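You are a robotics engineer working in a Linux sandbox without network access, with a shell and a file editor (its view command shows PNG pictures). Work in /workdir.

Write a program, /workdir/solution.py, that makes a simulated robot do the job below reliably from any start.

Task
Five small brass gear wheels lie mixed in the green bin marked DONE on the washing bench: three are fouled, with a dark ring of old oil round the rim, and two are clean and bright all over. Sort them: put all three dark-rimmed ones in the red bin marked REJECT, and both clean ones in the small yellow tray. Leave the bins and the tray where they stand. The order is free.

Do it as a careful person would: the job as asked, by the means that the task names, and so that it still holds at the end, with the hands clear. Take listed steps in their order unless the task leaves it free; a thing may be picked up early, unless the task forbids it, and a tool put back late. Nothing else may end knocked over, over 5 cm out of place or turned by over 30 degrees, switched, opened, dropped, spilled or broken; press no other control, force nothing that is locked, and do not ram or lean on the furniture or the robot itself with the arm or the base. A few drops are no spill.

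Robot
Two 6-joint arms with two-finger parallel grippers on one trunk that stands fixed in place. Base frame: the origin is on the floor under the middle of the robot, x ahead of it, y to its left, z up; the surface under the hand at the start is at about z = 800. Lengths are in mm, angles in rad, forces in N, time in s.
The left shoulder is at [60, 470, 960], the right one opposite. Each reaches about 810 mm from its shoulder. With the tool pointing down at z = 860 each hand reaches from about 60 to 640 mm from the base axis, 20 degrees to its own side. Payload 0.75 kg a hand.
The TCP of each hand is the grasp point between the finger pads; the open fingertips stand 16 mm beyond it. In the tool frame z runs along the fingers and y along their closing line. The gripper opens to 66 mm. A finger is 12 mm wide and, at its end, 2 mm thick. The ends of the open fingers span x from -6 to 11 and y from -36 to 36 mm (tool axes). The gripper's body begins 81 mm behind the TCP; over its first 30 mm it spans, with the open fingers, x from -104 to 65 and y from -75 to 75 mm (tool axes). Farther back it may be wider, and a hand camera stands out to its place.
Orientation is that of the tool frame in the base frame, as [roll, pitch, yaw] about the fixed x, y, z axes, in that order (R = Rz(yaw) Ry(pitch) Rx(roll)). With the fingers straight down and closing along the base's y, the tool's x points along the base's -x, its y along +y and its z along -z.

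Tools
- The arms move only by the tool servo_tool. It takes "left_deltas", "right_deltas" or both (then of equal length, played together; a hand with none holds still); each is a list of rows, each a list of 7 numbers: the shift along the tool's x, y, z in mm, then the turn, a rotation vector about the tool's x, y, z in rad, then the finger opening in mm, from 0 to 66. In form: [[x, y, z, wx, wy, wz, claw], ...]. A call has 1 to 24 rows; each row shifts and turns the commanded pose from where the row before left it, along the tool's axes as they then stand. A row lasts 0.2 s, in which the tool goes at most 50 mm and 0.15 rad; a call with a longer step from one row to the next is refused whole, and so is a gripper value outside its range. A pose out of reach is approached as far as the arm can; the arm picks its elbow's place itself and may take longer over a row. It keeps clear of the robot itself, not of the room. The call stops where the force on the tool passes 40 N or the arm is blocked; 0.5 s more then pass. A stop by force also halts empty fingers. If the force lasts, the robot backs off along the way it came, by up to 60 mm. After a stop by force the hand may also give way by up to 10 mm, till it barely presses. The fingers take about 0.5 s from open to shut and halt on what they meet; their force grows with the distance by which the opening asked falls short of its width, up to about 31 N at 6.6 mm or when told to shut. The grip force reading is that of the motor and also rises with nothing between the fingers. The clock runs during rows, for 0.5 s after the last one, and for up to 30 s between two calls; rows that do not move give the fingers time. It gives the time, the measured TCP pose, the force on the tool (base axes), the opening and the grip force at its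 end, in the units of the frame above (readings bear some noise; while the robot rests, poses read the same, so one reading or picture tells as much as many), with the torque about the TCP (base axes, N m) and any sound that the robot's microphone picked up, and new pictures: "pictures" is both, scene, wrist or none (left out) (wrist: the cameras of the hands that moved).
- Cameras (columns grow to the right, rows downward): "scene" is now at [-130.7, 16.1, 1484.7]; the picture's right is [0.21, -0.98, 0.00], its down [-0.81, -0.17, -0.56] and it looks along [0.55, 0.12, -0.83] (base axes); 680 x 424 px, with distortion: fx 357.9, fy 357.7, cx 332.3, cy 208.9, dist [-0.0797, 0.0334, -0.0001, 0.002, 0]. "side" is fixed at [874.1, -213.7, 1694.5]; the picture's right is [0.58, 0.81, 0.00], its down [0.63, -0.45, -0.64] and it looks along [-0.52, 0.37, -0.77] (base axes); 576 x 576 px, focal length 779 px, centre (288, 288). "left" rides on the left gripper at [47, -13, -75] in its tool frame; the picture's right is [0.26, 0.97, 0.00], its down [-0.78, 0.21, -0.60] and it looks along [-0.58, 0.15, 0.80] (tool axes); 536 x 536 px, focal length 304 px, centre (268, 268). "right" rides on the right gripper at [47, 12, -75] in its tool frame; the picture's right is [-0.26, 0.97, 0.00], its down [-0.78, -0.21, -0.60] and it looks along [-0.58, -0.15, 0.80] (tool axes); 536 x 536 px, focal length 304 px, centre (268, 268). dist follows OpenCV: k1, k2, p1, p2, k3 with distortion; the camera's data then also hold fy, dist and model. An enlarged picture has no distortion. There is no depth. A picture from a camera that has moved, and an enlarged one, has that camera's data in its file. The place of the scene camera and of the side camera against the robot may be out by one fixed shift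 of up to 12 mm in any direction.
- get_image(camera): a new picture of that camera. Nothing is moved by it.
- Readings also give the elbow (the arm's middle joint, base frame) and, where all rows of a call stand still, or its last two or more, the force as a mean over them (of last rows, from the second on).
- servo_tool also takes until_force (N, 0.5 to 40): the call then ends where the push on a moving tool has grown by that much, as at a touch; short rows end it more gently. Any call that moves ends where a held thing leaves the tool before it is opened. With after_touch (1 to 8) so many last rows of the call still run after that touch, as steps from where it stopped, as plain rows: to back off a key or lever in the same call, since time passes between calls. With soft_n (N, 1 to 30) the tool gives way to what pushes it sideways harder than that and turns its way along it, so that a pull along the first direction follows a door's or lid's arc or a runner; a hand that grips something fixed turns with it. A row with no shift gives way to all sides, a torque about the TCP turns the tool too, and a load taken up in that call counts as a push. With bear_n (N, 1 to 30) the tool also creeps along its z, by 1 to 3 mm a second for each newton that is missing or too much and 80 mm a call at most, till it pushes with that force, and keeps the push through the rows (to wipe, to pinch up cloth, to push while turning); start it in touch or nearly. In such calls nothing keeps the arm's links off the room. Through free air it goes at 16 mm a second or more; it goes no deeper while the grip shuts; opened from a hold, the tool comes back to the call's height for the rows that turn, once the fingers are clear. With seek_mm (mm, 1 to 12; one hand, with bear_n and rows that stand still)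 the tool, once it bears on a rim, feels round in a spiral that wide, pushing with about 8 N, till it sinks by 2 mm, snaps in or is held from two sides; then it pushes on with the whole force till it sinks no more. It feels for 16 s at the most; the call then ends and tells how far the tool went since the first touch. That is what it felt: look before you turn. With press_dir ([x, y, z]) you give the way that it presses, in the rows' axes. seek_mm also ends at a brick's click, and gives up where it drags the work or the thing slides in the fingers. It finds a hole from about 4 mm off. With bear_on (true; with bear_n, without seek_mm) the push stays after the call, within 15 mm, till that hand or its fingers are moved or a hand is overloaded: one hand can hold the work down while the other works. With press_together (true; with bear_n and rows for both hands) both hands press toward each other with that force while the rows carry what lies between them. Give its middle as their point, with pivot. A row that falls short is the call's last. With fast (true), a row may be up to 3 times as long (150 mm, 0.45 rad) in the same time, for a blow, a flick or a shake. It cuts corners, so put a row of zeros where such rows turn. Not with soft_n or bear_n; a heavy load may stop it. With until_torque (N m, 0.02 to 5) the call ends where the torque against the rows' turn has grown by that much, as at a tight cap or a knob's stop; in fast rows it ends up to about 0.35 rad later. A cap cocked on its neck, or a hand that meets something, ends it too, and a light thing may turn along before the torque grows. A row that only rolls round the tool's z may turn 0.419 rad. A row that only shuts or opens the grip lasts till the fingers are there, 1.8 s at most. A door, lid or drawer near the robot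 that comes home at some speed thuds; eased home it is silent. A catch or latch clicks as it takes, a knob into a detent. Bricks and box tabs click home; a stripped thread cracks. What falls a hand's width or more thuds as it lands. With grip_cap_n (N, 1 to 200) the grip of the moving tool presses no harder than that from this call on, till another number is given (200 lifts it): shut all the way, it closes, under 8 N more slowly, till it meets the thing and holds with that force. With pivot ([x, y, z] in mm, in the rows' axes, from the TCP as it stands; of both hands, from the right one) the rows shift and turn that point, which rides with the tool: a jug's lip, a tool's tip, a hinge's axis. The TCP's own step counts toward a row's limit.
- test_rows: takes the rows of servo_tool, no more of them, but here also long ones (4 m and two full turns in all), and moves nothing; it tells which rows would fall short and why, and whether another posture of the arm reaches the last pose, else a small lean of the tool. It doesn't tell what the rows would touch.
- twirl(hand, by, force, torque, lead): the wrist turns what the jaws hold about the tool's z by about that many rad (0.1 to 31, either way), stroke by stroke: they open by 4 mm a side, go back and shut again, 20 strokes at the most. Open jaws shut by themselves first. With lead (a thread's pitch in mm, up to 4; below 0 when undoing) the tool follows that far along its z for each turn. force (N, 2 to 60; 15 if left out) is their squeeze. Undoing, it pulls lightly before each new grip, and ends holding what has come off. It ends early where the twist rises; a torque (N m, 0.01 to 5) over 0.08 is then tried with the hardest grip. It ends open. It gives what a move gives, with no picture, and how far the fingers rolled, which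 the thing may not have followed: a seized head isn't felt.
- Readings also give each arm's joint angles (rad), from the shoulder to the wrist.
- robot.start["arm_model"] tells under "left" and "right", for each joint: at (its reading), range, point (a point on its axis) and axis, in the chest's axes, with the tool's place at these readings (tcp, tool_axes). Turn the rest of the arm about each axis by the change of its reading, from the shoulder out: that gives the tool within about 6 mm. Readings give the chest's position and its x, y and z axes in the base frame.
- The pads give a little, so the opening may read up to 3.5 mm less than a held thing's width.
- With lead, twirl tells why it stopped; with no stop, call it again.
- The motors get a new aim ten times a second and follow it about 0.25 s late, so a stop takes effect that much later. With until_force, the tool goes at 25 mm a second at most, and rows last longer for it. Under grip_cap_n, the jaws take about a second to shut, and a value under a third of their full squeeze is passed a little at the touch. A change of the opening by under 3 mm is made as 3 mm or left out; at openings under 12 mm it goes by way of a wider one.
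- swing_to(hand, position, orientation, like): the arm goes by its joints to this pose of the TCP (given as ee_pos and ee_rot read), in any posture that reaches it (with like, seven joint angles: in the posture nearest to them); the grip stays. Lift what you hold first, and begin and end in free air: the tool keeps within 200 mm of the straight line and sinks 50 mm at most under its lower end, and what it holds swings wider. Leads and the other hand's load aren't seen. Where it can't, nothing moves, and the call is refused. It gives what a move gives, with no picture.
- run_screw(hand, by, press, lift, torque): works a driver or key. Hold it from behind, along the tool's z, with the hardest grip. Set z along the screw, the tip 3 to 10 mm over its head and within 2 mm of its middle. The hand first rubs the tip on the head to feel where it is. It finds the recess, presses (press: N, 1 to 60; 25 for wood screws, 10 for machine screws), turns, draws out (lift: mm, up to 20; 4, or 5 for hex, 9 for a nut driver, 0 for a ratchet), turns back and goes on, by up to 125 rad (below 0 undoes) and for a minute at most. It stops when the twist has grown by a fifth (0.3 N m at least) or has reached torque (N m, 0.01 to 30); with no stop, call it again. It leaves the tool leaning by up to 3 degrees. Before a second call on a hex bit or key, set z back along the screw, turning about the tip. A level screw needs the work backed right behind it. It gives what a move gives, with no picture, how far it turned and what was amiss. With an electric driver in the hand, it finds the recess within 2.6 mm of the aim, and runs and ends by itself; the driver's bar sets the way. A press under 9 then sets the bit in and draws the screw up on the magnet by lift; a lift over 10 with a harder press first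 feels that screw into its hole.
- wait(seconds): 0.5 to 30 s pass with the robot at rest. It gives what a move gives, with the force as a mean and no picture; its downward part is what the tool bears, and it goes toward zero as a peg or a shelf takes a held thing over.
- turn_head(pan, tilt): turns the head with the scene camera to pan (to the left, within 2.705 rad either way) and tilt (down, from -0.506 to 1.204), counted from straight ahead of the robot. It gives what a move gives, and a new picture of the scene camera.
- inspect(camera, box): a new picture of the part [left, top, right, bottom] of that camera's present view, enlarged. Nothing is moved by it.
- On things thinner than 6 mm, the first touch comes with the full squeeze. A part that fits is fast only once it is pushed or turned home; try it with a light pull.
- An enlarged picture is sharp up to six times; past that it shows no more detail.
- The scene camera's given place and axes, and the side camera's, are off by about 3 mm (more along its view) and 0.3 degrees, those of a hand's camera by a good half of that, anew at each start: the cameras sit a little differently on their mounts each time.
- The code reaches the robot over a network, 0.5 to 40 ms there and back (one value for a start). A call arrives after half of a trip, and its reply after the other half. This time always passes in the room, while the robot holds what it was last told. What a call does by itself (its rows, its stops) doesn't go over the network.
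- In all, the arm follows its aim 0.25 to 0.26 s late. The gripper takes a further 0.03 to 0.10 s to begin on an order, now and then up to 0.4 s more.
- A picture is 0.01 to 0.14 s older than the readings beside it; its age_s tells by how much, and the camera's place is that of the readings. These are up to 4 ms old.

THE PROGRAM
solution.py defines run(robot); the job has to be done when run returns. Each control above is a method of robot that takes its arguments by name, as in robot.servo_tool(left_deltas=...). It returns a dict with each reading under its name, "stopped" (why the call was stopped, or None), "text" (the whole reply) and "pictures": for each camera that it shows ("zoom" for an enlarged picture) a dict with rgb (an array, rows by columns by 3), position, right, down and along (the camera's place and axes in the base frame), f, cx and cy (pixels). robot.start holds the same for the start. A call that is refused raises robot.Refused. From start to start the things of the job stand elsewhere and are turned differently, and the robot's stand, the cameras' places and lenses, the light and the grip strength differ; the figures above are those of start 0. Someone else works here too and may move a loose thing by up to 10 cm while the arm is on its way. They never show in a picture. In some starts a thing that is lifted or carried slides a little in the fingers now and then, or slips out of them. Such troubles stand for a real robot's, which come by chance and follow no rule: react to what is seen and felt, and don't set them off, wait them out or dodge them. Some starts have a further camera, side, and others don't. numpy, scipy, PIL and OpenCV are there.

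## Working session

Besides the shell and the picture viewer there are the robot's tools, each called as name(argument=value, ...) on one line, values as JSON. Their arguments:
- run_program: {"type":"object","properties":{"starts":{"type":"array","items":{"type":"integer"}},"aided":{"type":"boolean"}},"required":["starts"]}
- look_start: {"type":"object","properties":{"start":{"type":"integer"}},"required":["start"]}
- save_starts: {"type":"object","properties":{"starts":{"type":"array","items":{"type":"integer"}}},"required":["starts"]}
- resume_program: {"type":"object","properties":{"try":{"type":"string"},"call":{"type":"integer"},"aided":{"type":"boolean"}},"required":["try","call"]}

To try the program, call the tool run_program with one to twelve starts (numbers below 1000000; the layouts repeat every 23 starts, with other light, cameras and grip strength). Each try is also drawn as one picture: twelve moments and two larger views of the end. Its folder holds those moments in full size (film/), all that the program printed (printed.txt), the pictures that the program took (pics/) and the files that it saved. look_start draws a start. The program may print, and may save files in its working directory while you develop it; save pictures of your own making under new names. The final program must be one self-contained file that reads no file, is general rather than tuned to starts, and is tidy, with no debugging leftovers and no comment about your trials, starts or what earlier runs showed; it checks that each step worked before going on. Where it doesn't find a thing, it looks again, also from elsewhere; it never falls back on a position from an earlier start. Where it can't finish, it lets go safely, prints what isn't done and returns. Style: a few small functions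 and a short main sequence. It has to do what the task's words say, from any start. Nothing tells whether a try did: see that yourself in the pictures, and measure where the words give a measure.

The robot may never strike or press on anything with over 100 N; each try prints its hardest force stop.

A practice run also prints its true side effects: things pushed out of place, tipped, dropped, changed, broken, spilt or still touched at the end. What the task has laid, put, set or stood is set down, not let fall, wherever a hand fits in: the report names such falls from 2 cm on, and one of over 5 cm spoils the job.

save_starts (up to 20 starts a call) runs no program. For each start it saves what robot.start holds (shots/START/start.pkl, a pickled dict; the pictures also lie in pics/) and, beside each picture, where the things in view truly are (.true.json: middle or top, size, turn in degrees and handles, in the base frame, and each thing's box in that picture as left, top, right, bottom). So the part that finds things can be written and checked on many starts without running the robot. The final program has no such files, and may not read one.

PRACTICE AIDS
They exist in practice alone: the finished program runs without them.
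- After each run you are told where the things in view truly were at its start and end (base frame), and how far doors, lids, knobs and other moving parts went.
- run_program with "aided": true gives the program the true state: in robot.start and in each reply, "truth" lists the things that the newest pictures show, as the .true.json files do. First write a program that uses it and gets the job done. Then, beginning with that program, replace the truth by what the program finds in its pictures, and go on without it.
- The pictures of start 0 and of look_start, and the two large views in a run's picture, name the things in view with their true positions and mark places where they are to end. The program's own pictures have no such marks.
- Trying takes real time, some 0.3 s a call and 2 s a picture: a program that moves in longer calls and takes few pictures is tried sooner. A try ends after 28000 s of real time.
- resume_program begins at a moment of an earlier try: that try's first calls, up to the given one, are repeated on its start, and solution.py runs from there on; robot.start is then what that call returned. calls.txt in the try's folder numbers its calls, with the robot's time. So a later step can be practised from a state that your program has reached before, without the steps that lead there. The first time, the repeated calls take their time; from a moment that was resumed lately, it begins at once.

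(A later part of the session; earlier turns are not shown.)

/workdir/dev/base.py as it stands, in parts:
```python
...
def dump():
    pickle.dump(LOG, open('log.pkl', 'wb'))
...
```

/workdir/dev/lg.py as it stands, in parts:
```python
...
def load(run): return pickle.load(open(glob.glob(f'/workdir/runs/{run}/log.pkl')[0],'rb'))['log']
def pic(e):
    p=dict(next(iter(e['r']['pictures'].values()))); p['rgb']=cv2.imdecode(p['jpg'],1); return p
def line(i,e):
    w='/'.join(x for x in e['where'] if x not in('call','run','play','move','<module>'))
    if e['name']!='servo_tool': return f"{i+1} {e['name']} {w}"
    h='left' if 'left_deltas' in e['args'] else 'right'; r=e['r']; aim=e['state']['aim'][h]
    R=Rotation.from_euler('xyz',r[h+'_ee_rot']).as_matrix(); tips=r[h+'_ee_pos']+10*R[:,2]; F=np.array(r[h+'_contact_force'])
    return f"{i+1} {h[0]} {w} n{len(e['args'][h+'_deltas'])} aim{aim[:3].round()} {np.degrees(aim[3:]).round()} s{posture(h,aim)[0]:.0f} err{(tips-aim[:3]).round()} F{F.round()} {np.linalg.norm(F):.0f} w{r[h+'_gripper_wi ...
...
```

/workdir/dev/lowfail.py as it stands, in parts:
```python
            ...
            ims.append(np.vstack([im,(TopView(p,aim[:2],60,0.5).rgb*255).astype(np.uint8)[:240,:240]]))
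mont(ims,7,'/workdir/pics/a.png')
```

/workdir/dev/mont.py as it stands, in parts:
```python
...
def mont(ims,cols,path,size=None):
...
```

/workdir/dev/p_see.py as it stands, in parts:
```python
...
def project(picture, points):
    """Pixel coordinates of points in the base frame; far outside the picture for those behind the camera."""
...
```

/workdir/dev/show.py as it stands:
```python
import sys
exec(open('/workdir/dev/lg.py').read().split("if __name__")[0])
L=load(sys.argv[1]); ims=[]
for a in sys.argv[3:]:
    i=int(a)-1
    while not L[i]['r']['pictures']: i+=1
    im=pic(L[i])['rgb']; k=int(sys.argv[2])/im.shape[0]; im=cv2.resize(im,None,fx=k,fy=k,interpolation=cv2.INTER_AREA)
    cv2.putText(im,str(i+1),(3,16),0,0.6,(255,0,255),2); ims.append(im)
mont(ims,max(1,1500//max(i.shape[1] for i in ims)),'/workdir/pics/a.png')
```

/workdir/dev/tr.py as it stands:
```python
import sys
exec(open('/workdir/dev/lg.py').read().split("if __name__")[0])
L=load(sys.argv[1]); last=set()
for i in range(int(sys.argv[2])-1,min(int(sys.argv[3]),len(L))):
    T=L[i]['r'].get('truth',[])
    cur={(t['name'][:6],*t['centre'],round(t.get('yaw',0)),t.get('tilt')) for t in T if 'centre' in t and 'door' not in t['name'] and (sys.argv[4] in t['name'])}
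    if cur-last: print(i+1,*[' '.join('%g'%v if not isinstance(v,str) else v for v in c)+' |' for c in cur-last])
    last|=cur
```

run_program(starts=[41,42,43,46,50,51,55,58], aided=true)

```text
start 41: the program ran to its end; ended at 440 s after 304 calls; force stops 0; side effects: none; picture: runs/011_start41/film.png
truly, at the start (base frame, mm): oily pinion middle [505.0, -102.0, 812.0], turned 90.0 degrees; inspection reject bin top [430.0, 150.0, 804.0], turned -180.0 degrees; oily pinion middle [455.0, -72.0, 812.0], turned 90.0 degrees; oily pinion middle [555.0, -132.0, 812.0], turned 90.0 degrees; brass pinion middle [455.0, -132.0, 812.0], turned 90.0 degrees; first kit tray top [516.0, -381.0, 803.0], turned 146.0 degrees; brass pinion middle [555.0, -72.0, 812.0], turned 90.0 degrees; parts bin middle [430.0, 150.0, 835.0], turned -180.0 degrees; parts bin middle [505.0, -102.0, 845.0], turned -90.0 degrees; kit tray middle [516.0, -381.0, 820.0], turned 144.0 degrees; drying cabinet door middle [678.0, -311.0, 1000.0], turned to 0.0 degrees (shut 0.0, open 110.0)
truly, at the end (base frame, mm): oily pinion middle [418.0, 205.0, 812.0], turned 29.0 degrees; inspection reject bin top [430.0, 150.0, 804.0], turned -180.0 degrees; oily pinion middle [426.0, 152.0, 812.0], turned 79.0 degrees; oily pinion middle [428.0, 108.0, 812.0], turned 49.0 degrees; brass pinion middle [512.0, -371.0, 811.0], turned -96.0 degrees; first kit tray top [516.0, -381.0, 803.0], turned 146.0 degrees; brass pinion middle [542.0, -392.0, 811.0], turned 15.0 degrees; kit tray middle [516.0, -381.0, 820.0], turned 144.0 degrees; sponge middle [480.0, -880.0, 816.0]
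truly, parts that move: drying cabinet door turns from 0 (shut) to 110 (open) degrees: 0 at the start, 0 to 0 on the way, 0 at the end; ultrasonic cleaner power switch turns from 0 (shut) to 90 (open) degrees: 0 at the start, 0 to 0 on the way, 0 at the end; washing bench first drawer slides from 0 (shut) to 331 (open) mm: 0 at the start, 0 to 0 on the way, 0 at the end; wash time dial turns from 0 (shut) to 60 (open) degrees: 0 at the start, 0 to 0 on the way, 0 at the end; wash button slides from 0 (shut) to 4 (open) mm: -0 at the start, -0 to -0 on the way, -0 at the end; washing bench second drawer slides from 0 (shut) to 331 (open) mm: 0 at the start, 0 to 0 on the way, 0 at the end; cleaner lid turns from 0 (shut) to 100 (open) degrees: -0 at the start, -0 to -0 on the way, -0 at the end; drying heat dial turns from 0 (shut) to 120 (open) degrees: 0 at the start, 0 to 0 on the way, 0 at the end
6 right clean [ 448. -125.] -> yellow 
   DROP at [ 469. -182.  942.] 19
Trouble: the gear slipped out of the right hand.
27 right clean [ 467. -159.] -> yellow 
   DROP at [ 488. -254.  958.] 48
Trouble: the gear slipped out of the right hand.
57 right clean [ 494. -241.] -> yellow 
Trouble: something is in the way of the right hand.
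84 right clean [ 425. -305.] -> yellow 
Trouble: something is in the way of the right hand.
105 right clean [ 424. -309.] -> yellow 
   DROP at [ 514. -372.  970.] 121
Trouble: the gear slipped out of the right hand.
128 right clean [552. -66.] -> yellow 
   DROP at [ 534. -169.  955.] 147
Trouble: the gear slipped out of the right hand.
155 left fouled [451. -68.] -> red 
178 right clean [ 530. -162.] -> yellow 
203 right fouled [ 492. -102.] -> green [429. -72.]
225 left fouled [421. -69.] -> red 
248 right fouled [ 557. -116.] -> green [429. -72.]
273 left fouled [431. -68.] -> red 
Done: 3 of 3 fouled gears are in the red box.
Done: 2 of 2 clean gears are in the yellow box.

start 42: the program ran to its end; ended at 259 s after 179 calls; force stops 0; side effects: none; picture: runs/011_start42/film.png
truly, at the start (base frame, mm): oily pinion middle [405.0, -201.0, 812.0], turned 90.0 degrees; inspection reject bin top [396.0, 15.0, 804.0], turned 99.0 degrees; oily pinion middle [355.0, -171.0, 812.0], turned 90.0 degrees; oily pinion middle [455.0, -231.0, 812.0], turned 90.0 degrees; brass pinion middle [355.0, -231.0, 812.0], turned 90.0 degrees; first kit tray top [472.0, -487.0, 803.0], turned -166.0 degrees; brass pinion middle [455.0, -171.0, 812.0], turned 90.0 degrees; drying heat dial middle [586.0, -555.0, 1025.0], turned to 0.0 degrees (shut 0.0, open 120.0); drying cabinet door middle [578.0, -311.0, 1000.0], turned to 0.0 degrees (shut 0.0, open 110.0); kit tray middle [472.0, -487.0, 820.0], turned -167.0 degrees; drying cabinet power switch middle [586.0, -665.0, 1025.0], turned to 0.0 degrees (shut 0.0, open 90.0); cleaner lid middle [688.0, 390.0, 953.0], turned to -0.0 degrees (shut 0.0, open 100.0); parts bin middle [405.0, -201.0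, 845.0], turned -90.0 degrees
truly, at the end (base frame, mm): oily pinion middle [344.0, 9.0, 812.0], turned 67.0 degrees; inspection reject bin top [396.0, 15.0, 804.0], turned 99.0 degrees; oily pinion middle [388.0, 0.0, 812.0], turned 28.0 degrees; oily pinion middle [445.0, 26.0, 812.0], turned 148.0 degrees; brass pinion middle [456.0, -480.0, 811.0], turned -4.0 degrees; first kit tray top [472.0, -487.0, 803.0], turned -166.0 degrees; brass pinion middle [487.0, -507.0, 811.0], turned -18.0 degrees; drying heat dial middle [586.0, -555.0, 1025.0], turned to 0.0 degrees (shut 0.0, open 120.0); kit tray middle [472.0, -487.0, 820.0], turned -167.0 degrees; drying cabinet power switch middle [586.0, -665.0, 1025.0], turned to 0.0 degrees (shut 0.0, open 90.0); sponge middle [380.0, -880.0, 816.0]; side panel middle [455.0, 890.0, 815.0], turned -90.0 degrees
truly, parts that move: drying heat dial turns from 0 (shut) to 120 (open) degrees: 0 at the start, 0 to 0 on the way, 0 at the end; drying cabinet door turns from 0 (shut) to 110 (open) degrees: 0 at the start, 0 to 0 on the way, 0 at the end; drying cabinet power switch turns from 0 (shut) to 90 (open) degrees: 0 at the start, 0 to 0 on the way, 0 at the end; cleaner lid turns from 0 (shut) to 100 (open) degrees: -0 at the start, -0 to -0 on the way, -0 at the end; ultrasonic cleaner power switch turns from 0 (shut) to 90 (open) degrees: 0 at the start, 0 to 0 on the way, 0 at the end; wash time dial turns from 0 (shut) to 60 (open) degrees: 0 at the start, 0 to 0 on the way, 0 at the end; wash button slides from 0 (shut) to 4 (open) mm: -0 at the start, -0 to -0 on the way, -0 at the end; washing bench second drawer slides from 0 (shut) to 331 (open) mm: 0 at the start, 0 to 0 on the way, 0 at the end
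6 right fouled [ 357. -177.] -> red 
   STOP call 15 stopped in row 6 (right hand): the held thing left the tool; the commanded pose is now the measured one
Trouble: the gear slipped out of the right hand.
21 right fouled [ 407. -208.] -> red 
   STOP call 30 stopped in row 1 (right hand): the held thing left the tool; the commanded pose is now the measured one
Trouble: the gear slipped out of the right hand.
36 right fouled [ 457. -237.] -> red 
   DROP at [ 419. -111.  959.] 47
Trouble: the gear slipped out of the right hand.
54 right fouled [ 349. -182.] -> red 
   STOP call 62 stopped in row 7 (right hand): the held thing left the tool; the commanded pose is now the measured one
Trouble: the gear slipped out of the right hand.
68 right fouled [ 341. -186.] -> red 
88 right fouled [ 378. -204.] -> red 
106 right fouled [ 422. -141.] -> red 
131 right clean [ 355. -232.] -> yellow 
149 right clean [ 459. -183.] -> yellow 
Done: 3 of 3 fouled gears are in the red box.
Done: 2 of 2 clean gears are in the yellow box.

start 43: the program ran to its end; ended at 1028 s after 749 calls; force stops 0; side effects: none; picture: runs/011_start43/film.png
truly, at the start (base frame, mm): oily pinion middle [455.0, 62.0, 812.0], turned 90.0 degrees; inspection reject bin top [470.0, 293.0, 804.0], turned 72.0 degrees; oily pinion middle [405.0, 92.0, 812.0], turned 90.0 degrees; oily pinion middle [505.0, 32.0, 812.0], turned 90.0 degrees; brass pinion middle [405.0, 32.0, 812.0], turned 90.0 degrees; first kit tray top [420.0, -158.0, 803.0], turned -180.0 degrees; brass pinion middle [505.0, 92.0, 812.0], turned 90.0 degrees; kit tray middle [420.0, -158.0, 820.0], turned 179.0 degrees; parts bin middle [455.0, 62.0, 845.0], turned -90.0 degrees; parts bin middle [470.0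, 293.0, 835.0], turned 72.0 degrees; wash button middle [692.0, 195.0, 962.0], slid to -0.0 (shut 0.0, open 4.0); ultrasonic cleaner power switch middle [686.0, 80.0, 957.0], turned to 0.0 degrees (shut 0.0, open 90.0); drying cabinet door middle [628.0, -311.0, 1000.0], turned to 0.0 degrees (shut 0.0, open 110.0); wash time dial middle [686.0, 140.0, 882.0], turned to 0.0 degrees (shut 0.0, open 60.0)
truly, at the end (base frame, mm): oily pinion middle [435.0, 69.0, 812.0], turned 89.0 degrees; inspection reject bin top [470.0, 293.0, 804.0], turned 72.0 degrees; oily pinion middle [421.0, 138.0, 812.0], turned -65.0 degrees; oily pinion middle [439.0, 350.0, 812.0], turned 75.0 degrees; brass pinion middle [414.0, -192.0, 821.0], turned -4.0 degrees; first kit tray top [420.0, -158.0, 803.0], turned -180.0 degrees; brass pinion middle [505.0, 92.0, 812.0], turned 90.0 degrees; drying heat dial middle [637.0, -555.0, 1025.0], turned to 0.0 degrees (shut 0.0, open 120.0); drying cabinet power switch middle [636.0, -665.0, 1025.0], turned to 0.0 degrees (shut 0.0, open 90.0); sponge middle [430.0, -880.0, 816.0]
truly, parts that move: wash button slides from 0 (shut) to 4 (open) mm: -0 at the start, -0 to -0 on the way, -0 at the end; ultrasonic cleaner power switch turns from 0 (shut) to 90 (open) degrees: 0 at the start, 0 to 0 on the way, 0 at the end; drying cabinet door turns from 0 (shut) to 110 (open) degrees: 0 at the start, 0 to 0 on the way, 0 at the end; wash time dial turns from 0 (shut) to 60 (open) degrees: 0 at the start, 0 to 0 on the way, 0 at the end; drying heat dial turns from 0 (shut) to 120 (open) degrees: 0 at the start, 0 to 0 on the way, 0 at the end; drying cabinet power switch turns from 0 (shut) to 90 (open) degrees: 0 at the start, 0 to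 0 on the way, 0 at the end; washing bench first drawer slides from 0 (shut) to 331 (open) mm: 0 at the start, 0 to 0 on the way, 0 at the end; cleaner lid turns from 0 (shut) to 100 (open) degrees: -0 at the start, -0 to -0 on the way, -0 at the end
e left hand.
110 left fouled [434.  70.] -> red 
Trouble: something is in the way of the left hand.
131 left fouled [435.  69.] -> red 
Trouble: something is in the way of the left hand.
153 left fouled [435.  69.] -> red 
Trouble: something is in the way of the left hand.
176 left fouled [435.  69.] -> red 
Trouble: something is in the way of the left hand.
199 left fouled [419. 138.] -> red 
Trouble: something is in the way of the left hand.
220 left fouled [435.  69.] -> red 
Trouble: something is in the way of the left hand.
243 left fouled [435.  69.] -> red 
Trouble: something is in the way of the left hand.
265 left fouled [434.  69.] -> red 
Trouble: something is in the way of the left hand.
288 left fouled [435.  69.] -> red 
Trouble: something is in the way of the left hand.
309 left fouled [419. 138.] -> red 
Trouble: something is in the way of the left hand.
331 left fouled [435.  69.] -> red 
Trouble: something is in the way of the left hand.
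354 left fouled [434.  70.] -> red 
Trouble: something is in the way of the left hand.
377 left fouled [434.  69.] -> red 
Trouble: something is in the way of the left hand.
400 right clean [403.  32.] -> yellow 
   DROP at [ 415. -161.  956.] 412
Trouble: the gear slipped out of the right hand.
454 left fouled [438.  71.] -> red 
Trouble: something is in the way of the left hand.
478 left fouled [435.  69.] -> red 
Trouble: something is in the way of the left hand.
500 left fouled [434.  69.] -> red 
Trouble: something is in the way of the left hand.
524 left fouled [435.  69.] -> red 
Trouble: something is in the way of the left hand.
547 left fouled [434.  69.] -> red 
Trouble: something is in the way of the left hand.
569 left fouled [434.  69.] -> red 
Trouble: something is in the way of the left hand.
591 left fouled [435.  69.] -> red 
Trouble: something is in the way of the left hand.
615 left fouled [435.  69.] -> red 
Trouble: something is in the way of the left hand.
638 left fouled [434.  69.] -> red 
Trouble: something is in the way of the left hand.
660 left fouled [434.  69.] -> red 
Trouble: something is in the way of the left hand.
683 left fouled [434.  69.] -> red 
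Trouble: something is in the way of the left hand.
706 left fouled [434.  69.] -> red 
Trouble: something is in the way of the left hand.
729 left fouled [434.  69.] -> red 
Trouble: something is in the way of the left hand.
Not done: 1 of 3 fouled gears are in the red box.
Not done: 0 of 2 clean gears are in the yellow box.

start 46: the program ran to its end; ended at 2008 s after 1553 calls; force stops 0; side effects: none; picture: runs/011_start46/film.png
truly, at the start (base frame, mm): oily pinion middle [455.0, 131.0, 812.0], turned 90.0 degrees; inspection reject bin top [452.0, 396.0, 804.0], turned 132.0 degrees; oily pinion middle [405.0, 161.0, 812.0], turned 90.0 degrees; oily pinion middle [505.0, 101.0, 812.0], turned 90.0 degrees; brass pinion middle [405.0, 101.0, 812.0], turned 90.0 degrees; first kit tray top [411.0, -170.0, 803.0], turned -11.0 degrees; brass pinion middle [505.0, 161.0, 812.0], turned 90.0 degrees; kit tray middle [411.0, -170.0, 820.0], turned -13.0 degrees; parts bin middle [455.0, 131.0, 845.0], turned -90.0 degrees; parts bin middle [452.0, 396.0, 835.0], turned 132.0 degrees; wash button middle [692.0, 195.0, 962.0], slid to -0.0 (shut 0.0, open 4.0); drying cabinet door middle [628.0, -311.0, 1000.0], turned to 0.0 degrees (shut 0.0, open 110.0); ultrasonic cleaner power switch middle [686.0, 80.0, 957.0], turned to 0.0 degrees (shut 0.0, open 90.0)
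truly, at the end (base frame, mm): oily pinion middle [471.0, 197.0, 822.0], turned 132.0 degrees; inspection reject bin top [452.0, 396.0, 804.0], turned 132.0 degrees; oily pinion middle [489.0, 427.0, 812.0], turned 43.0 degrees; oily pinion middle [444.0, 397.0, 812.0], turned 97.0 degrees; brass pinion middle [410.0, -186.0, 811.0], turned 129.0 degrees; first kit tray top [411.0, -170.0, 803.0], turned -11.0 degrees; brass pinion middle [508.0, 162.0, 812.0], turned 88.0 degrees; parts bin middle [452.0, 396.0, 835.0], turned 132.0 degrees; drying heat dial middle [636.0, -555.0, 1025.0], turned to 0.0 degrees (shut 0.0, open 120.0); drying cabinet power switch middle [636.0, -665.0, 1025.0], turned to 0.0 degrees (shut 0.0, open 90.0); sponge middle [430.0, -880.0, 816.0]
truly, parts that move: wash button slides from 0 (shut) to 4 (open) mm: -0 at the start, -0 to -0 on the way, -0 at the end; drying cabinet door turns from 0 (shut) to 110 (open) degrees: 0 at the start, 0 to 0 on the way, 0 at the end; ultrasonic cleaner power switch turns from 0 (shut) to 90 (open) degrees: 0 at the start, 0 to 0 on the way, 0 at the end; drying heat dial turns from 0 (shut) to 120 (open) degrees: 0 at the start, 0 to 0 on the way, 0 at the end; drying cabinet power switch turns from 0 (shut) to 90 (open) degrees: 0 at the start, 0 to 0 on the way, 0 at the end; wash time dial turns from 0 (shut) to 60 (open) degrees: 0 at the start, 0 to 0 on the way, 0 at the end; washing bench first drawer slides from 0 (shut) to 331 (open) mm: 0 at the start, 0 to 0 on the way, 0 at the end; cleaner lid turns from 0 (shut) to 100 (open) degrees: -0 at the start, -0 to -0 on the way, -0 at the end
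ured one
Trouble: the gear slipped out of the left hand.
193 left fouled [409. 165.] -> red 
   DROP at [418. 222. 948.] 206
Trouble: the gear slipped out of the left hand.
249 left fouled [505.  94.] -> red 
281 left fouled [421. 195.] -> red 
Trouble: the left hand missed the gear.
341 left fouled [426. 205.] -> red 
371 left clean [398.  94.] -> green [379. -48.]
Trouble: something is in the way of the left hand.
429 left clean [402.  97.] -> green [379. -48.]
Trouble: something is in the way of the left hand.
488 left clean [396. 100.] -> green [379. -48.]
513 right clean [364. -51.] -> yellow 
535 left clean [506. 148.] -> green [379. -48.]
Trouble: something is in the way of the left hand.
592 left clean [506. 155.] -> green [379. -48.]
Trouble: something is in the way of the left hand.
651 left clean [506. 155.] -> green [379. -48.]
Trouble: something is in the way of the left hand.
709 left clean [505. 155.] -> green [378. -48.]
Trouble: something is in the way of the left hand.
769 left clean [505. 156.] -> green [378. -48.]
Trouble: something is in the way of the left hand.
826 left clean [505. 155.] -> green [366. -48.]
Trouble: something is in the way of the left hand.
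884 left clean [505. 156.] -> green [378. -48.]
Trouble: something is in the way of the left hand.
942 left clean [505. 156.] -> green [378. -48.]
Trouble: something is in the way of the left hand.
1002 left clean [504. 156.] -> green [378. -48.]
Trouble: something is in the way of the left hand.
1061 left clean [505. 156.] -> green [378. -48.]
Trouble: something is in the way of the left hand.
1119 left clean [504. 156.] -> green [378. -48.]
Trouble: something is in the way of the left hand.
1178 left clean [504. 156.] -> green [378. -48.]
Trouble: something is in the way of the left hand.
1236 left clean [504. 156.] -> green [378. -48.]
Trouble: something is in the way of the left hand.
1296 left clean [504. 156.] -> green [378. -48.]
Trouble: something is in the way of the left hand.
1355 left clean [505. 156.] -> green [378. -48.]
Trouble: something is in the way of the left hand.
1413 left clean [505. 156.] -> green [378. -48.]
Trouble: something is in the way of the left hand.
1474 left clean [504. 156.] -> green [378. -48.]
Trouble: something is in the way of the left hand.
1533 left clean [505. 156.] -> green [378. -48.]
Trouble: something is in the way of the left hand.
Not done: 2 of 3 fouled gears are in the red box.
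Not done: 1 of 2 clean gears are in the yellow box.

start 50: the program ran to its end; ended at 516 s after 373 calls; force stops 0; side effects: none; picture: runs/011_start50/film.png
truly, at the start (base frame, mm): oily pinion middle [455.0, -163.0, 812.0], turned 90.0 degrees; inspection reject bin top [406.0, 41.0, 804.0], turned 92.0 degrees; oily pinion middle [405.0, -133.0, 812.0], turned 90.0 degrees; oily pinion middle [505.0, -193.0, 812.0], turned 90.0 degrees; brass pinion middle [405.0, -193.0, 812.0], turned 90.0 degrees; first kit tray top [436.0, -356.0, 803.0], turned 101.0 degrees; brass pinion middle [505.0, -133.0, 812.0], turned 90.0 degrees; parts bin middle [406.0, 41.0, 835.0], turned 92.0 degrees; parts bin middle [455.0, -163.0, 845.0], turned -90.0 degrees; drying cabinet door middle [628.0, -261.0, 1000.0], turned to 0.0 degrees (shut 0.0, open 110.0); kit tray middle [436.0, -356.0, 820.0], turned 100.0 degrees; drying heat dial middle [636.0, -505.0, 1025.0], turned to 0.0 degrees (shut 0.0, open 120.0); ultrasonic cleaner power switch middle [686.0, 130.0, 957.0], turned to 0.0 degrees (shut 0.0, open 90.0)
truly, at the end (base frame, mm): oily pinion middle [448.0, -106.0, 822.0], turned 178.0 degrees; inspection reject bin top [402.0, 39.0, 804.0], turned 93.0 degrees; oily pinion middle [343.0, 41.0, 812.0], turned 93.0 degrees; oily pinion middle [412.0, 7.0, 812.0], turned -125.0 degrees; brass pinion middle [425.0, -323.0, 811.0], turned 88.0 degrees; first kit tray top [436.0, -355.0, 803.0], turned 101.0 degrees; brass pinion middle [426.0, -370.0, 811.0], turned 162.0 degrees; sponge middle [430.0, -830.0, 816.0]; kit tray middle [436.0, -355.0, 820.0], turned 100.0 degrees; drying cabinet power switch middle [636.0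, -615.0, 1025.0], turned to 0.0 degrees (shut 0.0, open 90.0); drying heat dial middle [636.0, -505.0, 1025.0], turned to 0.0 degrees (shut 0.0, open 120.0)
truly, parts that move: drying cabinet door turns from 0 (shut) to 110 (open) degrees: 0 at the start, 0 to 0 on the way, 0 at the end; drying heat dial turns from 0 (shut) to 120 (open) degrees: 0 at the start, 0 to 0 on the way, 0 at the end; ultrasonic cleaner power switch turns from 0 (shut) to 90 (open) degrees: 0 at the start, 0 to 0 on the way, 0 at the end; drying cabinet power switch turns from 0 (shut) to 90 (open) degrees: 0 at the start, 0 to 0 on the way, 0 at the end; washing bench first drawer slides from 0 (shut) to 331 (open) mm: 0 at the start, 0 to 0 on the way, 0 at the end; wash time dial turns from 0 (shut) to 60 (open) degrees: 0 at the start, 0 to 0 on the way, 0 at the end; wash button slides from 0 (shut) to 4 (open) mm: -0 at the start, -0 to -0 on the way, -0 at the end; cleaner lid turns from 0 (shut) to 100 (open) degrees: -0 at the start, -0 to -0 on the way, -0 at the end
6 right clean [ 401. -189.] -> yellow 
   DROP at [ 414. -252.  948.] 17
Trouble: the gear slipped out of the right hand.
25 right clean [ 503. -129.] -> yellow 
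   DROP at [ 490. -172.  970.] 38
Trouble: the gear slipped out of the right hand.
45 right fouled [ 454. -156.] -> red 
   DROP at [425. -74. 964.] 57
Trouble: the gear slipped out of the right hand.
100 right fouled [ 401. -118.] -> red 
Trouble: the right hand missed the gear.
117 right fouled [ 393. -123.] -> red 
Trouble: the fouled gear isn't where it was.
160 right fouled [ 498. -180.] -> red 
   DROP at [415. -10. 957.] 173
Trouble: the gear slipped out of the right hand.
216 right fouled [ 370. -181.] -> red 
240 right clean [ 441. -216.] -> yellow 
264 right fouled [ 475. -321.] -> red 
Trouble: the fouled gear isn't where it was.
307 right clean [ 401. -221.] -> yellow 
Not done: 2 of 3 fouled gears are in the red box.
Done: 2 of 2 clean gears are in the yellow box.

start 51: the program ran to its end; ended at 467 s after 334 calls; force stops 1, the hardest at 40 N; side effects: none; picture: runs/011_start51/film.png
truly, at the start (base frame, mm): oily pinion middle [505.0, 183.0, 812.0], turned 90.0 degrees; inspection reject bin top [498.0, 429.0, 804.0], turned -6.0 degrees; oily pinion middle [455.0, 213.0, 812.0], turned 90.0 degrees; oily pinion middle [555.0, 153.0, 812.0], turned 90.0 degrees; brass pinion middle [455.0, 153.0, 812.0], turned 90.0 degrees; first kit tray top [445.0, -77.0, 803.0], turned -145.0 degrees; brass pinion middle [555.0, 213.0, 812.0], turned 90.0 degrees; drying heat dial middle [686.0, -505.0, 1025.0], turned to 0.0 degrees (shut 0.0, open 120.0); drying cabinet power switch middle [686.0, -615.0, 1025.0], turned to 0.0 degrees (shut 0.0, open 90.0); drying cabinet door middle [678.0, -261.0, 1000.0], turned to 0.0 degrees (shut 0.0, open 110.0); parts bin middle [505.0, 183.0, 845.0], turned -90.0 degrees; sponge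 middle [480.0, -830.0, 816.0]; washing bench second drawer middle [548.0, -670.0, 676.0], slid to 0.0 (shut 0.0, open 331.0)
truly, at the end (base frame, mm): oily pinion middle [496.0, 479.0, 812.0], turned -95.0 degrees; inspection reject bin top [497.0, 429.0, 804.0], turned -6.0 degrees; oily pinion middle [488.0, 434.0, 812.0], turned 51.0 degrees; oily pinion middle [453.0, 398.0, 812.0], turned 158.0 degrees; brass pinion middle [438.0, -84.0, 811.0], turned 76.0 degrees; first kit tray top [437.0, -66.0, 803.0], turned -147.0 degrees; brass pinion middle [448.0, -45.0, 811.0], turned -20.0 degrees; parts bin middle [497.0, 429.0, 835.0], turned -6.0 degrees; sponge middle [480.0, -830.0, 816.0]
truly, parts that move: drying heat dial turns from 0 (shut) to 120 (open) degrees: 0 at the start, 0 to 0 on the way, 0 at the end; drying cabinet power switch turns from 0 (shut) to 90 (open) degrees: 0 at the start, 0 to 0 on the way, 0 at the end; drying cabinet door turns from 0 (shut) to 110 (open) degrees: 0 at the start, 0 to 0 on the way, 0 at the end; washing bench second drawer slides from 0 (shut) to 331 (open) mm: 0 at the start, 0 to 0 on the way, 0 at the end; ultrasonic cleaner power switch turns from 0 (shut) to 90 (open) degrees: 0 at the start, 0 to 0 on the way, 0 at the end; wash button slides from 0 (shut) to 4 (open) mm: -0 at the start, -0 to -0 on the way, -0 at the end; wash time dial turns from 0 (shut) to 60 (open) degrees: 0 at the start, 0 to 0 on the way, 0 at the end; washing bench first drawer slides from 0 (shut) to 331 (open) mm: 0 at the start, 0 to 0 on the way, 0 at the end
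6 left fouled [510. 178.] -> red 
   DROP at [500. 274. 954.] 19
Trouble: the gear slipped out of the left hand.
27 left fouled [555. 152.] -> red 
   DROP at [502. 404. 958.] 37
Trouble: the gear slipped out of the left hand.
49 left fouled [494. 211.] -> red 
   DROP at [492. 270. 944.] 59
Trouble: the gear slipped out of the left hand.
67 left fouled [453. 212.] -> red 
Trouble: something is in the way of the left hand.
88 left fouled [453. 213.] -> red 
Trouble: something is in the way of the left hand.
109 left fouled [451. 214.] -> red 
Trouble: something is in the way of the left hand.
130 left fouled [451. 215.] -> red 
Trouble: something is in the way of the left hand.
151 left fouled [451. 215.] -> red 
Trouble: something is in the way of the left hand.
172 left fouled [451. 215.] -> red 
Trouble: something is in the way of the left hand.
196 left fouled [488. 250.] -> red 
Trouble: something is in the way of the left hand.
216 left fouled [451. 214.] -> red 
   DROP at [458. 257. 974.] 228
Trouble: the gear slipped out of the left hand.
235 left fouled [489. 250.] -> red 
254 left clean [453. 153.] -> yellow 
275 left fouled [407. 254.] -> red 
   STOP call 295 stopped in row 5 (left hand): the force on the tool passed its limit at 40 N (the readings are from after the stop); the commanded pose is now the mea
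Trouble: the left hand was stopped.
307 left clean [551. 209.] -> yellow 
Done: 3 of 3 fouled gears are in the red box.
Done: 2 of 2 clean gears are in the yellow box.

start 55: the program ran to its end; ended at 415 s after 305 calls; force stops 0; side effects: none; picture: runs/011_start55/film.png
truly, at the start (base frame, mm): oily pinion middle [405.0, 160.0, 812.0], turned 90.0 degrees; inspection reject bin top [374.0, 448.0, 804.0], turned 154.0 degrees; oily pinion middle [355.0, 190.0, 812.0], turned 90.0 degrees; oily pinion middle [455.0, 130.0, 812.0], turned 90.0 degrees; brass pinion middle [355.0, 130.0, 812.0], turned 90.0 degrees; first kit tray top [420.0, -47.0, 803.0], turned -179.0 degrees; brass pinion middle [455.0, 190.0, 812.0], turned 90.0 degrees; kit tray middle [420.0, -47.0, 820.0], turned 179.0 degrees; parts bin middle [374.0, 448.0, 835.0], turned 154.0 degrees; parts bin middle [405.0, 160.0, 845.0], turned -90.0 degrees; wash button middle [642.0, 245.0, 962.0], slid to -0.0 (shut 0.0, open 4.0); drying cabinet door middle [578.0, -261.0, 1000.0], turned to 0.0 degrees (shut 0.0, open 110.0); ultrasonic cleaner power switch middle [636.0, 130.0, 957.0], turned to 0.0 degrees (shut 0.0, open 90.0); cleaner lid middle [688.0, 440.0, 953.0], turned to -0.0 degrees (shut 0.0, open 100.0); wash time dial middle [636.0, 190.0, 882.0], turned to 0.0 degrees (shut 0.0, open 60.0)
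truly, at the end (base frame, mm): oily pinion middle [395.0, 500.0, 812.0], turned -91.0 degrees; inspection reject bin top [374.0, 448.0, 804.0], turned 154.0 degrees; oily pinion middle [376.0, 435.0, 812.0], turned 84.0 degrees; oily pinion middle [501.0, 288.0, 818.0], turned -12.0 degrees; brass pinion middle [425.0, -60.0, 811.0], turned 75.0 degrees; first kit tray top [420.0, -47.0, 803.0], turned -179.0 degrees; brass pinion middle [414.0, -21.0, 811.0], turned 138.0 degrees; parts bin middle [374.0, 448.0, 835.0], turned 154.0 degrees; drying cabinet power switch middle [586.0, -615.0, 1025.0], turned to 0.0 degrees (shut 0.0, open 90.0); sponge middle [380.0, -830.0, 816.0]; drying heat dial middle [586.0, -505.0, 1025.0], turned to 0.0 degrees (shut 0.0, open 120.0); washing bench second drawer middle [448.0, -670.0, 676.0], slid to 0.0 (shut 0.0, open 331.0)
truly, parts that move: wash button slides from 0 (shut) to 4 (open) mm: -0 at the start, -0 to -0 on the way, -0 at the end; drying cabinet door turns from 0 (shut) to 110 (open) degrees: 0 at the start, 0 to 0 on the way, 0 at the end; ultrasonic cleaner power switch turns from 0 (shut) to 90 (open) degrees: 0 at the start, 0 to 0 on the way, 0 at the end; cleaner lid turns from 0 (shut) to 100 (open) degrees: -0 at the start, -0 to -0 on the way, -0 at the end; wash time dial turns from 0 (shut) to 60 (open) degrees: 0 at the start, 0 to 0 on the way, 0 at the end; washing bench second drawer slides from 0 (shut) to 331 (open) mm: 0 at the start, 0 to 0 on the way, 0 at the end; drying cabinet power switch turns from 0 (shut) to 90 (open) degrees: 0 at the start, 0 to 0 on the way, 0 at the end; drying heat dial turns from 0 (shut) to 120 (open) degrees: 0 at the start, 0 to 0 on the way, 0 at the end
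6 left fouled [408. 158.] -> red 
   DROP at [399. 264. 954.] 19
Trouble: the gear slipped out of the left hand.
34 left fouled [357. 204.] -> red 
   DROP at [377. 441. 956.] 46
Trouble: the gear slipped out of the left hand.
54 left fouled [461. 140.] -> red 
   DROP at [418. 262. 961.] 67
Trouble: the gear slipped out of the left hand.
74 left fouled [392. 235.] -> red 
   STOP call 85 stopped in row 9 (left hand): the held thing left the tool; the commanded pose is now the measured one
Trouble: the gear slipped out of the left hand.
91 left fouled [376. 202.] -> red 
114 left fouled [468. 119.] -> red 
Trouble: the fouled gear isn't where it was.
156 left clean [360. 144.] -> yellow 
180 left clean [462. 195.] -> yellow 
Trouble: something is in the way of the left hand.
240 left clean [457. 207.] -> yellow 
Not done: 2 of 3 fouled gears are in the red box.
Done: 2 of 2 clean gears are in the yellow box.

start 58: the program ran to its end; ended at 1090 s after 746 calls; force stops 0; side effects: none; picture: runs/011_start58/film.png
truly, at the start (base frame, mm): oily pinion middle [455.0, 154.0, 812.0], turned 90.0 degrees; inspection reject bin top [411.0, 397.0, 804.0], turned 113.0 degrees; oily pinion middle [405.0, 184.0, 812.0], turned 90.0 degrees; oily pinion middle [505.0, 124.0, 812.0], turned 90.0 degrees; brass pinion middle [405.0, 124.0, 812.0], turned 90.0 degrees; first kit tray top [364.0, -48.0, 803.0], turned 67.0 degrees; brass pinion middle [505.0, 184.0, 812.0], turned 90.0 degrees; kit tray middle [364.0, -48.0, 820.0], turned 65.0 degrees; parts bin middle [455.0, 154.0, 845.0], turned -90.0 degrees; parts bin middle [411.0, 397.0, 835.0], turned 113.0 degrees; wash button middle [692.0, 195.0, 962.0], slid to -0.0 (shut 0.0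, open 4.0); ultrasonic cleaner power switch middle [686.0, 80.0, 957.0], turned to 0.0 degrees (shut 0.0, open 90.0); washing bench first drawer middle [498.0, 120.0, 676.0], slid to 0.0 (shut 0.0, open 331.0)
truly, at the end (base frame, mm): oily pinion middle [444.0, 431.0, 812.0], turned -15.0 degrees; inspection reject bin top [401.0, 402.0, 804.0], turned 114.0 degrees; oily pinion middle [381.0, 418.0, 812.0], turned -126.0 degrees; oily pinion middle [487.0, 222.0, 812.0], turned -30.0 degrees; brass pinion middle [387.0, -69.0, 811.0], turned -177.0 degrees; first kit tray top [363.0, -47.0, 803.0], turned 67.0 degrees; brass pinion middle [503.0, 190.0, 812.0], turned 87.0 degrees; parts bin middle [401.0, 402.0, 835.0], turned 114.0 degrees; sponge middle [430.0, -880.0, 816.0]; drying cabinet power switch middle [636.0, -665.0, 1025.0], turned to 0.0 degrees (shut 0.0, open 90.0); drying heat dial middle [636.0, -555.0, 1025.0], turned to 0.0 degrees (shut 0.0, open 120.0); side panel middle [505.0, 890.0, 815.0], turned -90.0 degrees
truly, parts that move: wash button slides from 0 (shut) to 4 (open) mm: -0 at the start, -0 to -0 on the way, -0 at the end; ultrasonic cleaner power switch turns from 0 (shut) to 90 (open) degrees: 0 at the start, 0 to 0 on the way, 0 at the end; washing bench first drawer slides from 0 (shut) to 331 (open) mm: 0 at the start, 0 to 0 on the way, 0 at the end; drying heat dial turns from 0 (shut) to 120 (open) degrees: 0 at the start, 0 to 0 on the way, 0 at the end; drying cabinet power switch turns from 0 (shut) to 90 (open) degrees: 0 at the start, 0 to 0 on the way, 0 at the end; wash time dial turns from 0 (shut) to 60 (open) degrees: 0 at the start, 0 to 0 on the way, 0 at the end; cleaner lid turns from 0 (shut) to 100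 (open) degrees: -0 at the start, -0 to -0 on the way, -0 at the end; drying cabinet door turns from 0 (shut) to 110 (open) degrees: 0 at the start, 0 to 0 on the way, 0 at the end
] -> red 
   DROP at [407. 236. 952.] 139
Trouble: the gear slipped out of the left hand.
147 left clean [405. 116.] -> yellow 
   STOP call 157 stopped in row 9 (left hand): the held thing left the tool; the commanded pose is now the measured one
Trouble: the gear slipped out of the left hand.
163 left clean [385. 119.] -> yellow 
185 left fouled [416. 221.] -> red 
Trouble: the left hand missed the gear.
214 left fouled [394. 230.] -> red 
238 left fouled [452. 209.] -> red 
262 left fouled [488. 209.] -> red 
Trouble: something is in the way of the left hand.
284 left fouled [491. 215.] -> red 
Trouble: something is in the way of the left hand.
306 left fouled [490. 215.] -> red 
Trouble: something is in the way of the left hand.
328 left fouled [490. 215.] -> red 
Trouble: something is in the way of the left hand.
350 left fouled [490. 214.] -> red 
Trouble: something is in the way of the left hand.
372 left fouled [490. 214.] -> red 
Trouble: something is in the way of the left hand.
394 left fouled [490. 214.] -> red 
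Trouble: something is in the way of the left hand.
416 left fouled [490. 214.] -> red 
Trouble: something is in the way of the left hand.
438 left fouled [490. 214.] -> red 
Trouble: something is in the way of the left hand.
461 left clean [505. 181.] -> yellow 
Trouble: something is in the way of the left hand.
484 left fouled [490. 214.] -> red 
Trouble: something is in the way of the left hand.
506 left fouled [490. 213.] -> red 
Trouble: something is in the way of the left hand.
529 left fouled [490. 213.] -> red 
Trouble: something is in the way of the left hand.
552 left fouled [490. 214.] -> red 
Trouble: something is in the way of the left hand.
574 left fouled [490. 214.] -> red 
Trouble: something is in the way of the left hand.
596 left fouled [490. 213.] -> red 
Trouble: something is in the way of the left hand.
618 left fouled [490. 214.] -> red 
Trouble: something is in the way of the left hand.
640 left fouled [490. 214.] -> red 
Trouble: something is in the way of the left hand.
662 left fouled [490. 214.] -> red 
Trouble: something is in the way of the left hand.
684 left fouled [490. 213.] -> red 
Trouble: something is in the way of the left hand.
706 left fouled [490. 214.] -> red 
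Trouble: something is in the way of the left hand.
728 left fouled [490. 214.] -> red 
Trouble: something is in the way of the left hand.
Not done: 2 of 3 fouled gears are in the red box.
Not done: 1 of 2 clean gears are in the yellow box.
```

```bash
cd /workdir; sed -i "s/if x not in('call','run','play','move','<module>')/if x not in('call','run','play','move','<module>','try_move','carry')/" dev/lg.py; python3 dev/lg.py 011_start43 131 150; python3 dev/tr.py 011_start43 131 150 pinion; python3 dev/lg.py 011_start51 67 84;  python3 dev/tr.py 011_start51 67 84 pinion; python3 dev/show.py 011_start43 300 133 135 139 144; cp pics/a.png pics/b.png;  python3 dev/show.py 011_start51 300 69 71 74 79
```

```text
131 inspect take_stock/survey/zoom_on
132 l pick_up/hover/travel n16 aim[435.  69. 958.] [   3.   -3. -101.] s565 err[-7. 11. 18.] F[-16.  18.  -6.] 25 w50.3
133 get_image pick_up/hover/look/look_at_gears/picture
134 l pick_up n7 aim[432.  68. 854.] [ -2.  -1. -98.] s561 err[ 3. -2. 23.] F[ 4. -4.  6.] 8 w50.3
135 get_image pick_up/look/look_at_gears/picture
136 l pick_up/lower n1 aim[433.  75. 854.] [ -2.  -1. -98.] s557 err[ 2. -1. 12.] F[ 12. -12.   4.] 18 w50.3
137 l pick_up/lower n5 aim[435.  73. 807.] [ -2.  -1. -98.] s552 err[ 4. -3. 23.] F[ 3. -3.  7.] 8 w50.3
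138 get_image pick_up/picture
139 l pick_up n4 aim[437.  72. 854.] [ -2.  -1. -98.] s561 err[-1.  2. -5.] F[ 1. -2. -9.] 9 w50.3
140 get_image pick_up/look/look_at_gears/picture
141 l pick_up/lower n5 aim[438.  69. 807.] [ -2.  -1. -98.] s557 err[ 4. -1. 24.] F[ 2. -1.  4.] 5 w50.3
142 get_image pick_up/picture
143 l pick_up n4 aim[436.  72. 854.] [ -2.  -1. -98.] s561 err[-2.  4. -6.] F[ -2.   1. -10.] 10 w50.3
144 get_image pick_up/look/look_at_gears/picture
145 l pick_up/lower n1 aim[438.  67. 854.] [ -2.  -1. -98.] s566 err[1. 4. 4.] F[-8. 11. -5.] 15 w50.3
146 l pick_up/lower n5 aim[436.  67. 807.] [ -2.  -1. -98.] s557 err[ 6. -1. 26.] F[ 4. -4.  6.] 8 w50.3
147 get_image pick_up/picture
148 l park/travel/rise n9 aim[436.  67. 958.] [  1.  -5. -98.] s565 err[-4. 12.  1.] F[ 20. -22.   5.] 30 w50.3
149 l take_turn/park/travel n16 aim[ 230.  600. 1050.] [0. 0. 0.] s369 err[-4.  0. -3.] F[ -7.  -8. -10.] 14 w50.3
150 turn_head take_stock/survey/scene_picture
131 oily p 435 69 812 89 0 | brass  405 32 812 90 0 | oily p 421 138 812 -65 180 | brass  505 92 812 90 0 | oily p 439 350 812 75 0 |
67 inspect take_stock/survey/zoom_on
68 l pick_up/hover/travel n12 aim[453. 212. 958.] [ 1.  2. 64.] s517 err[-3. -1. 14.] F[-10.   8.  -2.] 13 w51.2
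69 get_image pick_up/hover/look/look_at_gears/picture
70 l pick_up n7 aim[451. 213. 854.] [ 0.  2. 65.] s482 err[ 2. -3. 18.] F[ 1. -2.  6.] 6 w51.2
71 get_image pick_up/look/look_at_gears/picture
72 l pick_up/lower n1 aim[448. 216. 854.] [ 0.  2. 65.] s478 err[ 1. -3. 13.] F[ 7. -4.  4.] 9 w51.2
73 l pick_up/lower n5 aim[450. 216. 806.] [ 0.  2. 65.] s472 err[ 6. -4. 17.] F[-3.  2.  5.] 7 w51.2
74 get_image pick_up/picture
75 l pick_up n4 aim[454. 213. 854.] [ 0.  2. 65.] s485 err[-0.  1. -6.] F[ 1. -0. -9.] 9 w51.2
76 get_image pick_up/look/look_at_gears/picture
77 l pick_up/lower n5 aim[453. 213. 806.] [ 0.  2. 65.] s476 err[ 5. -3. 19.] F[ 2. -3.  5.] 6 w51.2
78 get_image pick_up/picture
79 l pick_up n4 aim[453. 213. 854.] [ 0.  2. 65.] s484 err[-1.  1. -4.] F[ 0.  0. -9.] 9 w51.2
80 get_image pick_up/look/look_at_gears/picture
81 l pick_up/lower n5 aim[453. 212. 806.] [ 0.  2. 65.] s477 err[ 6. -2. 20.] F[ 3. -2.  5.] 6 w51.2
82 get_image pick_up/picture
83 l park/travel/rise n9 aim[453. 212. 958.] [ 0.  2. 65.] s519 err[-0. -2. -2.] F[ 1. -1. -8.] 8 w51.2
84 l take_turn/park/travel n12 aim[ 230.  600. 1050.] [0. 0. 0.] s369 err[-4. -3. -1.] F[-4. -3. -8.] 10 w51.2
67 oily p 490 250 812 -77 180 | oily p 453 398 812 158 180 | oily p 453 213 812 90 0 | brass  455 153 812 90 0 | brass  555 213 812 90 0 |
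```

```bash
cd /workdir; cat > dev/lag.py <<'E'
import sys
exec(open('/workdir/dev/lg.py').read().split("if __name__")[0])
def tipz(e,h):
    r=e['r']; R=Rotation.from_euler('xyz',r[h+'_ee_rot']).as_matrix(); return (r[h+'_ee_pos']+10*R[:,2])
for run in sorted(glob.glob('/workdir/runs/'+sys.argv[1])):
    run=run.split('/')[-1]; L=load(run); lags={'left':[],'right':[]}; steps=[]
    for i,e in enumerate(L):
        if e['name']!='servo_tool' or 'lower' not in e['where']: continue
        h='left' if 'left_deltas' in e['args'] else 'right'; p=L[i-1]
        aim=e['state']['aim'][h]; pa=p['state']['aim'][h]
        if aim[2]-pa[2]<-20 and pa[2]>828: lags[h].append(round(tipz(e,h)[2]-aim[2]))
        elif aim[2]-pa[2]<-3.5 and p['name']=='servo_tool': steps.append('%d:%.0f/%.0f'%(i+1,tipz(p,h)[2]-tipz(e,h)[2],pa[2]-aim[2]))
    print(run[4:],'L',lags['left'][:12],'R',lags['right'][:12],'|',*steps[:9])
E
python3 dev/lag.py '01*'
```

```text
start10 L [8, 7, 3, 10, 5, 9] R [10, 6, 5, 14] | 53:2/4 67:5/4 123:3/8 124:1/5
start13 L [7, 17, 15, 13, 12, 9, 13, 12] R [7, 4, 5, 7, 7, 6, 9, 7] | 82:5/9 83:1/4 118:7/7 124:5/6 176:7/7 188:3/6
start16 L [] R [4, 5, 4, 2, 4, 4, 3, 5, 8, 8] |
start17 L [] R [6, 7, 6, 3, 7, 6, 5, 5, 8, 10, 6, 10] | 118:1/4 141:-0/4 142:-0/4
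start18 L [16, 19, 18, 6, 12, 4, 10, 6, 10] R [6, 6, 8, 8, 5, 5, 7, 6, 7, 10] | 123:3/6 174:3/4 199:3/4 221:3/4
start21 L [10, 7, 6, 10, 9, 6] R [8, 9, 9, 7, 7, 9, 11, 9, 0, 20, 13] | 61:9/4 93:1/4 147:6/5 219:6/7
start22 L [7, 7, 6, 7, 5, 9, 7, 6, 7, 6] R [9, 4, 9, 7] |
start24 L [9, 9] R [5, 4, 7, 6, 5, 7, 4, 7, 6, 7, 7, 9] |
start25 L [5, 6, 5, 5, 7, 8, 4, 7, 5, 9, 5, 7] R [7, 2, 8, 1] |
start3 L [23, 7, 6, 11, 10, 7, 7, 13, 7, 8, 5, 3] R [9, 7, 9, 13] | 46:1/5 59:1/4 60:0/4 95:3/7 96:3/4 196:6/7
start34 L [8, 6, 6, 8, 9, 10, 10, 9, 11, 10, 7, 8] R [9, 6, 6, 7, 10] | 86:6/4 93:7/4 121:1/5 122:0/4 135:3/4 182:4/6 220:0/4 238:-0/4 239:0/4
start38 L [] R [6, 5, 7, 9, 6, 5, 6, 17, 15, 2, 1] | 107:1/9 108:2/8
start41 L [7, 13, 7, 13, 14, 10] R [6, 21, 22, 16, 19, 19, 18, 17, 20, 20, 18, 16] | 43:10/10 116:10/10 173:2/7 174:1/5 186:7/5 209:8/8 243:1/7 244:3/6 268:1/4
start42 L [] R [5, 7, 8, 6, 6, 6, 7, 5, 7, 5, 5, 6] |
start43 L [5, 10, 7, 23, 25, 25, 23, 24, 23, 25, 25, 24] R [9] | 28:3/4
start46 L [6, 17, 17, 16, 17, 17, 17, 15, 7, 7, 10, 17] R [8, 9] | 87:5/9 88:2/4 201:4/4 265:6/9 276:4/7 296:9/10 349:9/10 366:2/6 496:5/9
start50 L [] R [7, 14, 12, 5, 4, 5, 5, 5, 8, 5, 8] | 32:5/8 52:6/6
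start51 L [5, 6, 7, 17, 19, 20, 19, 20, 20, 18, 19, 20] R [] | 223:10/10 270:1/5 271:0/5
start55 L [4, 10, 4, 8, 8, 8, 8, 3, 7, 23, 23, 8] R [] | 41:5/4 259:0/4 260:4/4
start58 L [6, 17, 20, 20, 17, 19, 19, 14, 9, 15, 9, 7] R [] | 114:4/8 115:1/4 154:9/9 192:1/9 193:1/8 198:1/8 199:1/8 204:1/8 205:1/8
```

```bash
cd /workdir; cat > dev/odd.py <<'E'
# crops of every picture that shows a gear not lying flat
import sys
exec(open('/workdir/dev/lg.py').read().split("if __name__")[0])
out=[]
for run in sorted(glob.glob('/workdir/runs/011*')):
    run=run.split('/')[-1]; L=load(run); seen=[]
    for i,e in enumerate(L):
        if not e['r']['pictures']: continue
        st=e['state']
        if any(st['load'].values()): continue
        for t in e['r'].get('truth',[]):
            if 'pinion' in t['name'] and 'centre' in t and 15<t.get('tilt',0)<165 and t['centre'][2]<840:
                p=pic(e); c=np.array(t['centre']); uv=project(p,c); r=p['f']*45/np.linalg.norm(c-p['position'])
                h,w=p['rgb'].shape[:2]
                if r>22 and 0<uv[0]<w and 0<uv[1]<h:
                    key=(*(c//6),*(np.array(p['position'])//30),p['f']//50)
                    if key in seen: continue
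                    seen.append(key)
                    out.append(dict(run=run,i=i+1,c=c,t=t,p=p,uv=uv,r=r,cam=next(iter(e['r']['pictures'])),state=st,truth=e['r']['truth']))
pickle.dump(out,open('/workdir/dev/odd.pkl','wb'))
import collections
print(collections.Counter((o['run'][4:],o['t']['name'][:4],*o['c'],o['t']['tilt']) for o in out))
print(out[0]['t'])
E
python3 dev/odd.py
```

```text
Counter({('start46', 'oily', np.float64(471.0), np.float64(197.0), np.float64(822.0), 90): 55, ('start50', 'oily', np.float64(448.0), np.float64(-106.0), np.float64(822.0), 90): 26, ('start55', 'oily', np.float64(501.0), np.float64(288.0), np.float64(818.0), 90): 24, ('start46', 'oily', np.float64(481.0), np.float64(182.0), np.float64(822.0), 90): 22, ('start50', 'oily', np.float64(446.0), np.float64(-111.0), np.float64(822.0), 90): 17, ('start43', 'bras', np.float64(414.0), np.float64(-192.0), np.float64(821.0), 90): 15, ('start46', 'oily', np.float64(481.0), np.float64(183.0), np.float64(821.0), 90): 15, ('start46', 'oily', np.float64(481.0), np.float64(185.0), np.float64(822.0), 90): 15, ('start50', 'oily', np.float64(448.0), np.float64(-107.0), np.float64(821.0), 90): 15, ('start58', 'oily', np.float64(438.0), np.float64(186.0), np.float64(820.0), 31): 15, ('start46', 'oily', np.float64(481.0), np.float64(182.0), np.float64(821.0), 90): 4, ('start46', 'oily', np.float64(480.0), np.float64(187.0), np.float64(821.0), 90): 1, ('start46', 'oily', np.float64(473.0), np.float64(195.0), np.float64(822.0), 90): 1, ('start50', 'oily', np.float64(450.0), np.float64(-107.0), np.float64(821.0), 90): 1})
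{'name': 'brass pinion', 'centre': [414.0, -192.0, 821.0], 'size': [35.0, 35.0, 16.0], 'yaw': -4.0, 'tilt': 90, 'foot_top_z': [803.0, 839.0]}
```

```bash
cd /workdir; cat > dev/odd2.py <<'E'
import sys
exec(open('/workdir/dev/lg.py').read().split("if __name__")[0])
O=pickle.load(open('/workdir/dev/odd.pkl','rb')); ims=[]
import collections; n=collections.Counter()
for o in O[::1]:
    k=(o['run'],o['cam']=='zoom',round(o['c'][0]/8)); n[k]+=1
    if n[k]%4!=1 or n[k]>(20 if not k[1] else 1): continue
    M=np.array([[75/o['r'],0,75-o['uv'][0]*75/o['r']],[0,75/o['r'],75-o['uv'][1]*75/o['r']]])
    im=cv2.warpAffine(o['p']['rgb'],M,(150,150)); cv2.putText(im,o['run'][-2:]+':%d'%o['i'],(2,12),0,0.4,(255,255,255),1); ims.append(im)
print(len(ims)); mont(ims,9,'/workdir/pics/a.png')
E
python3 dev/odd2.py
```

```text
30
```

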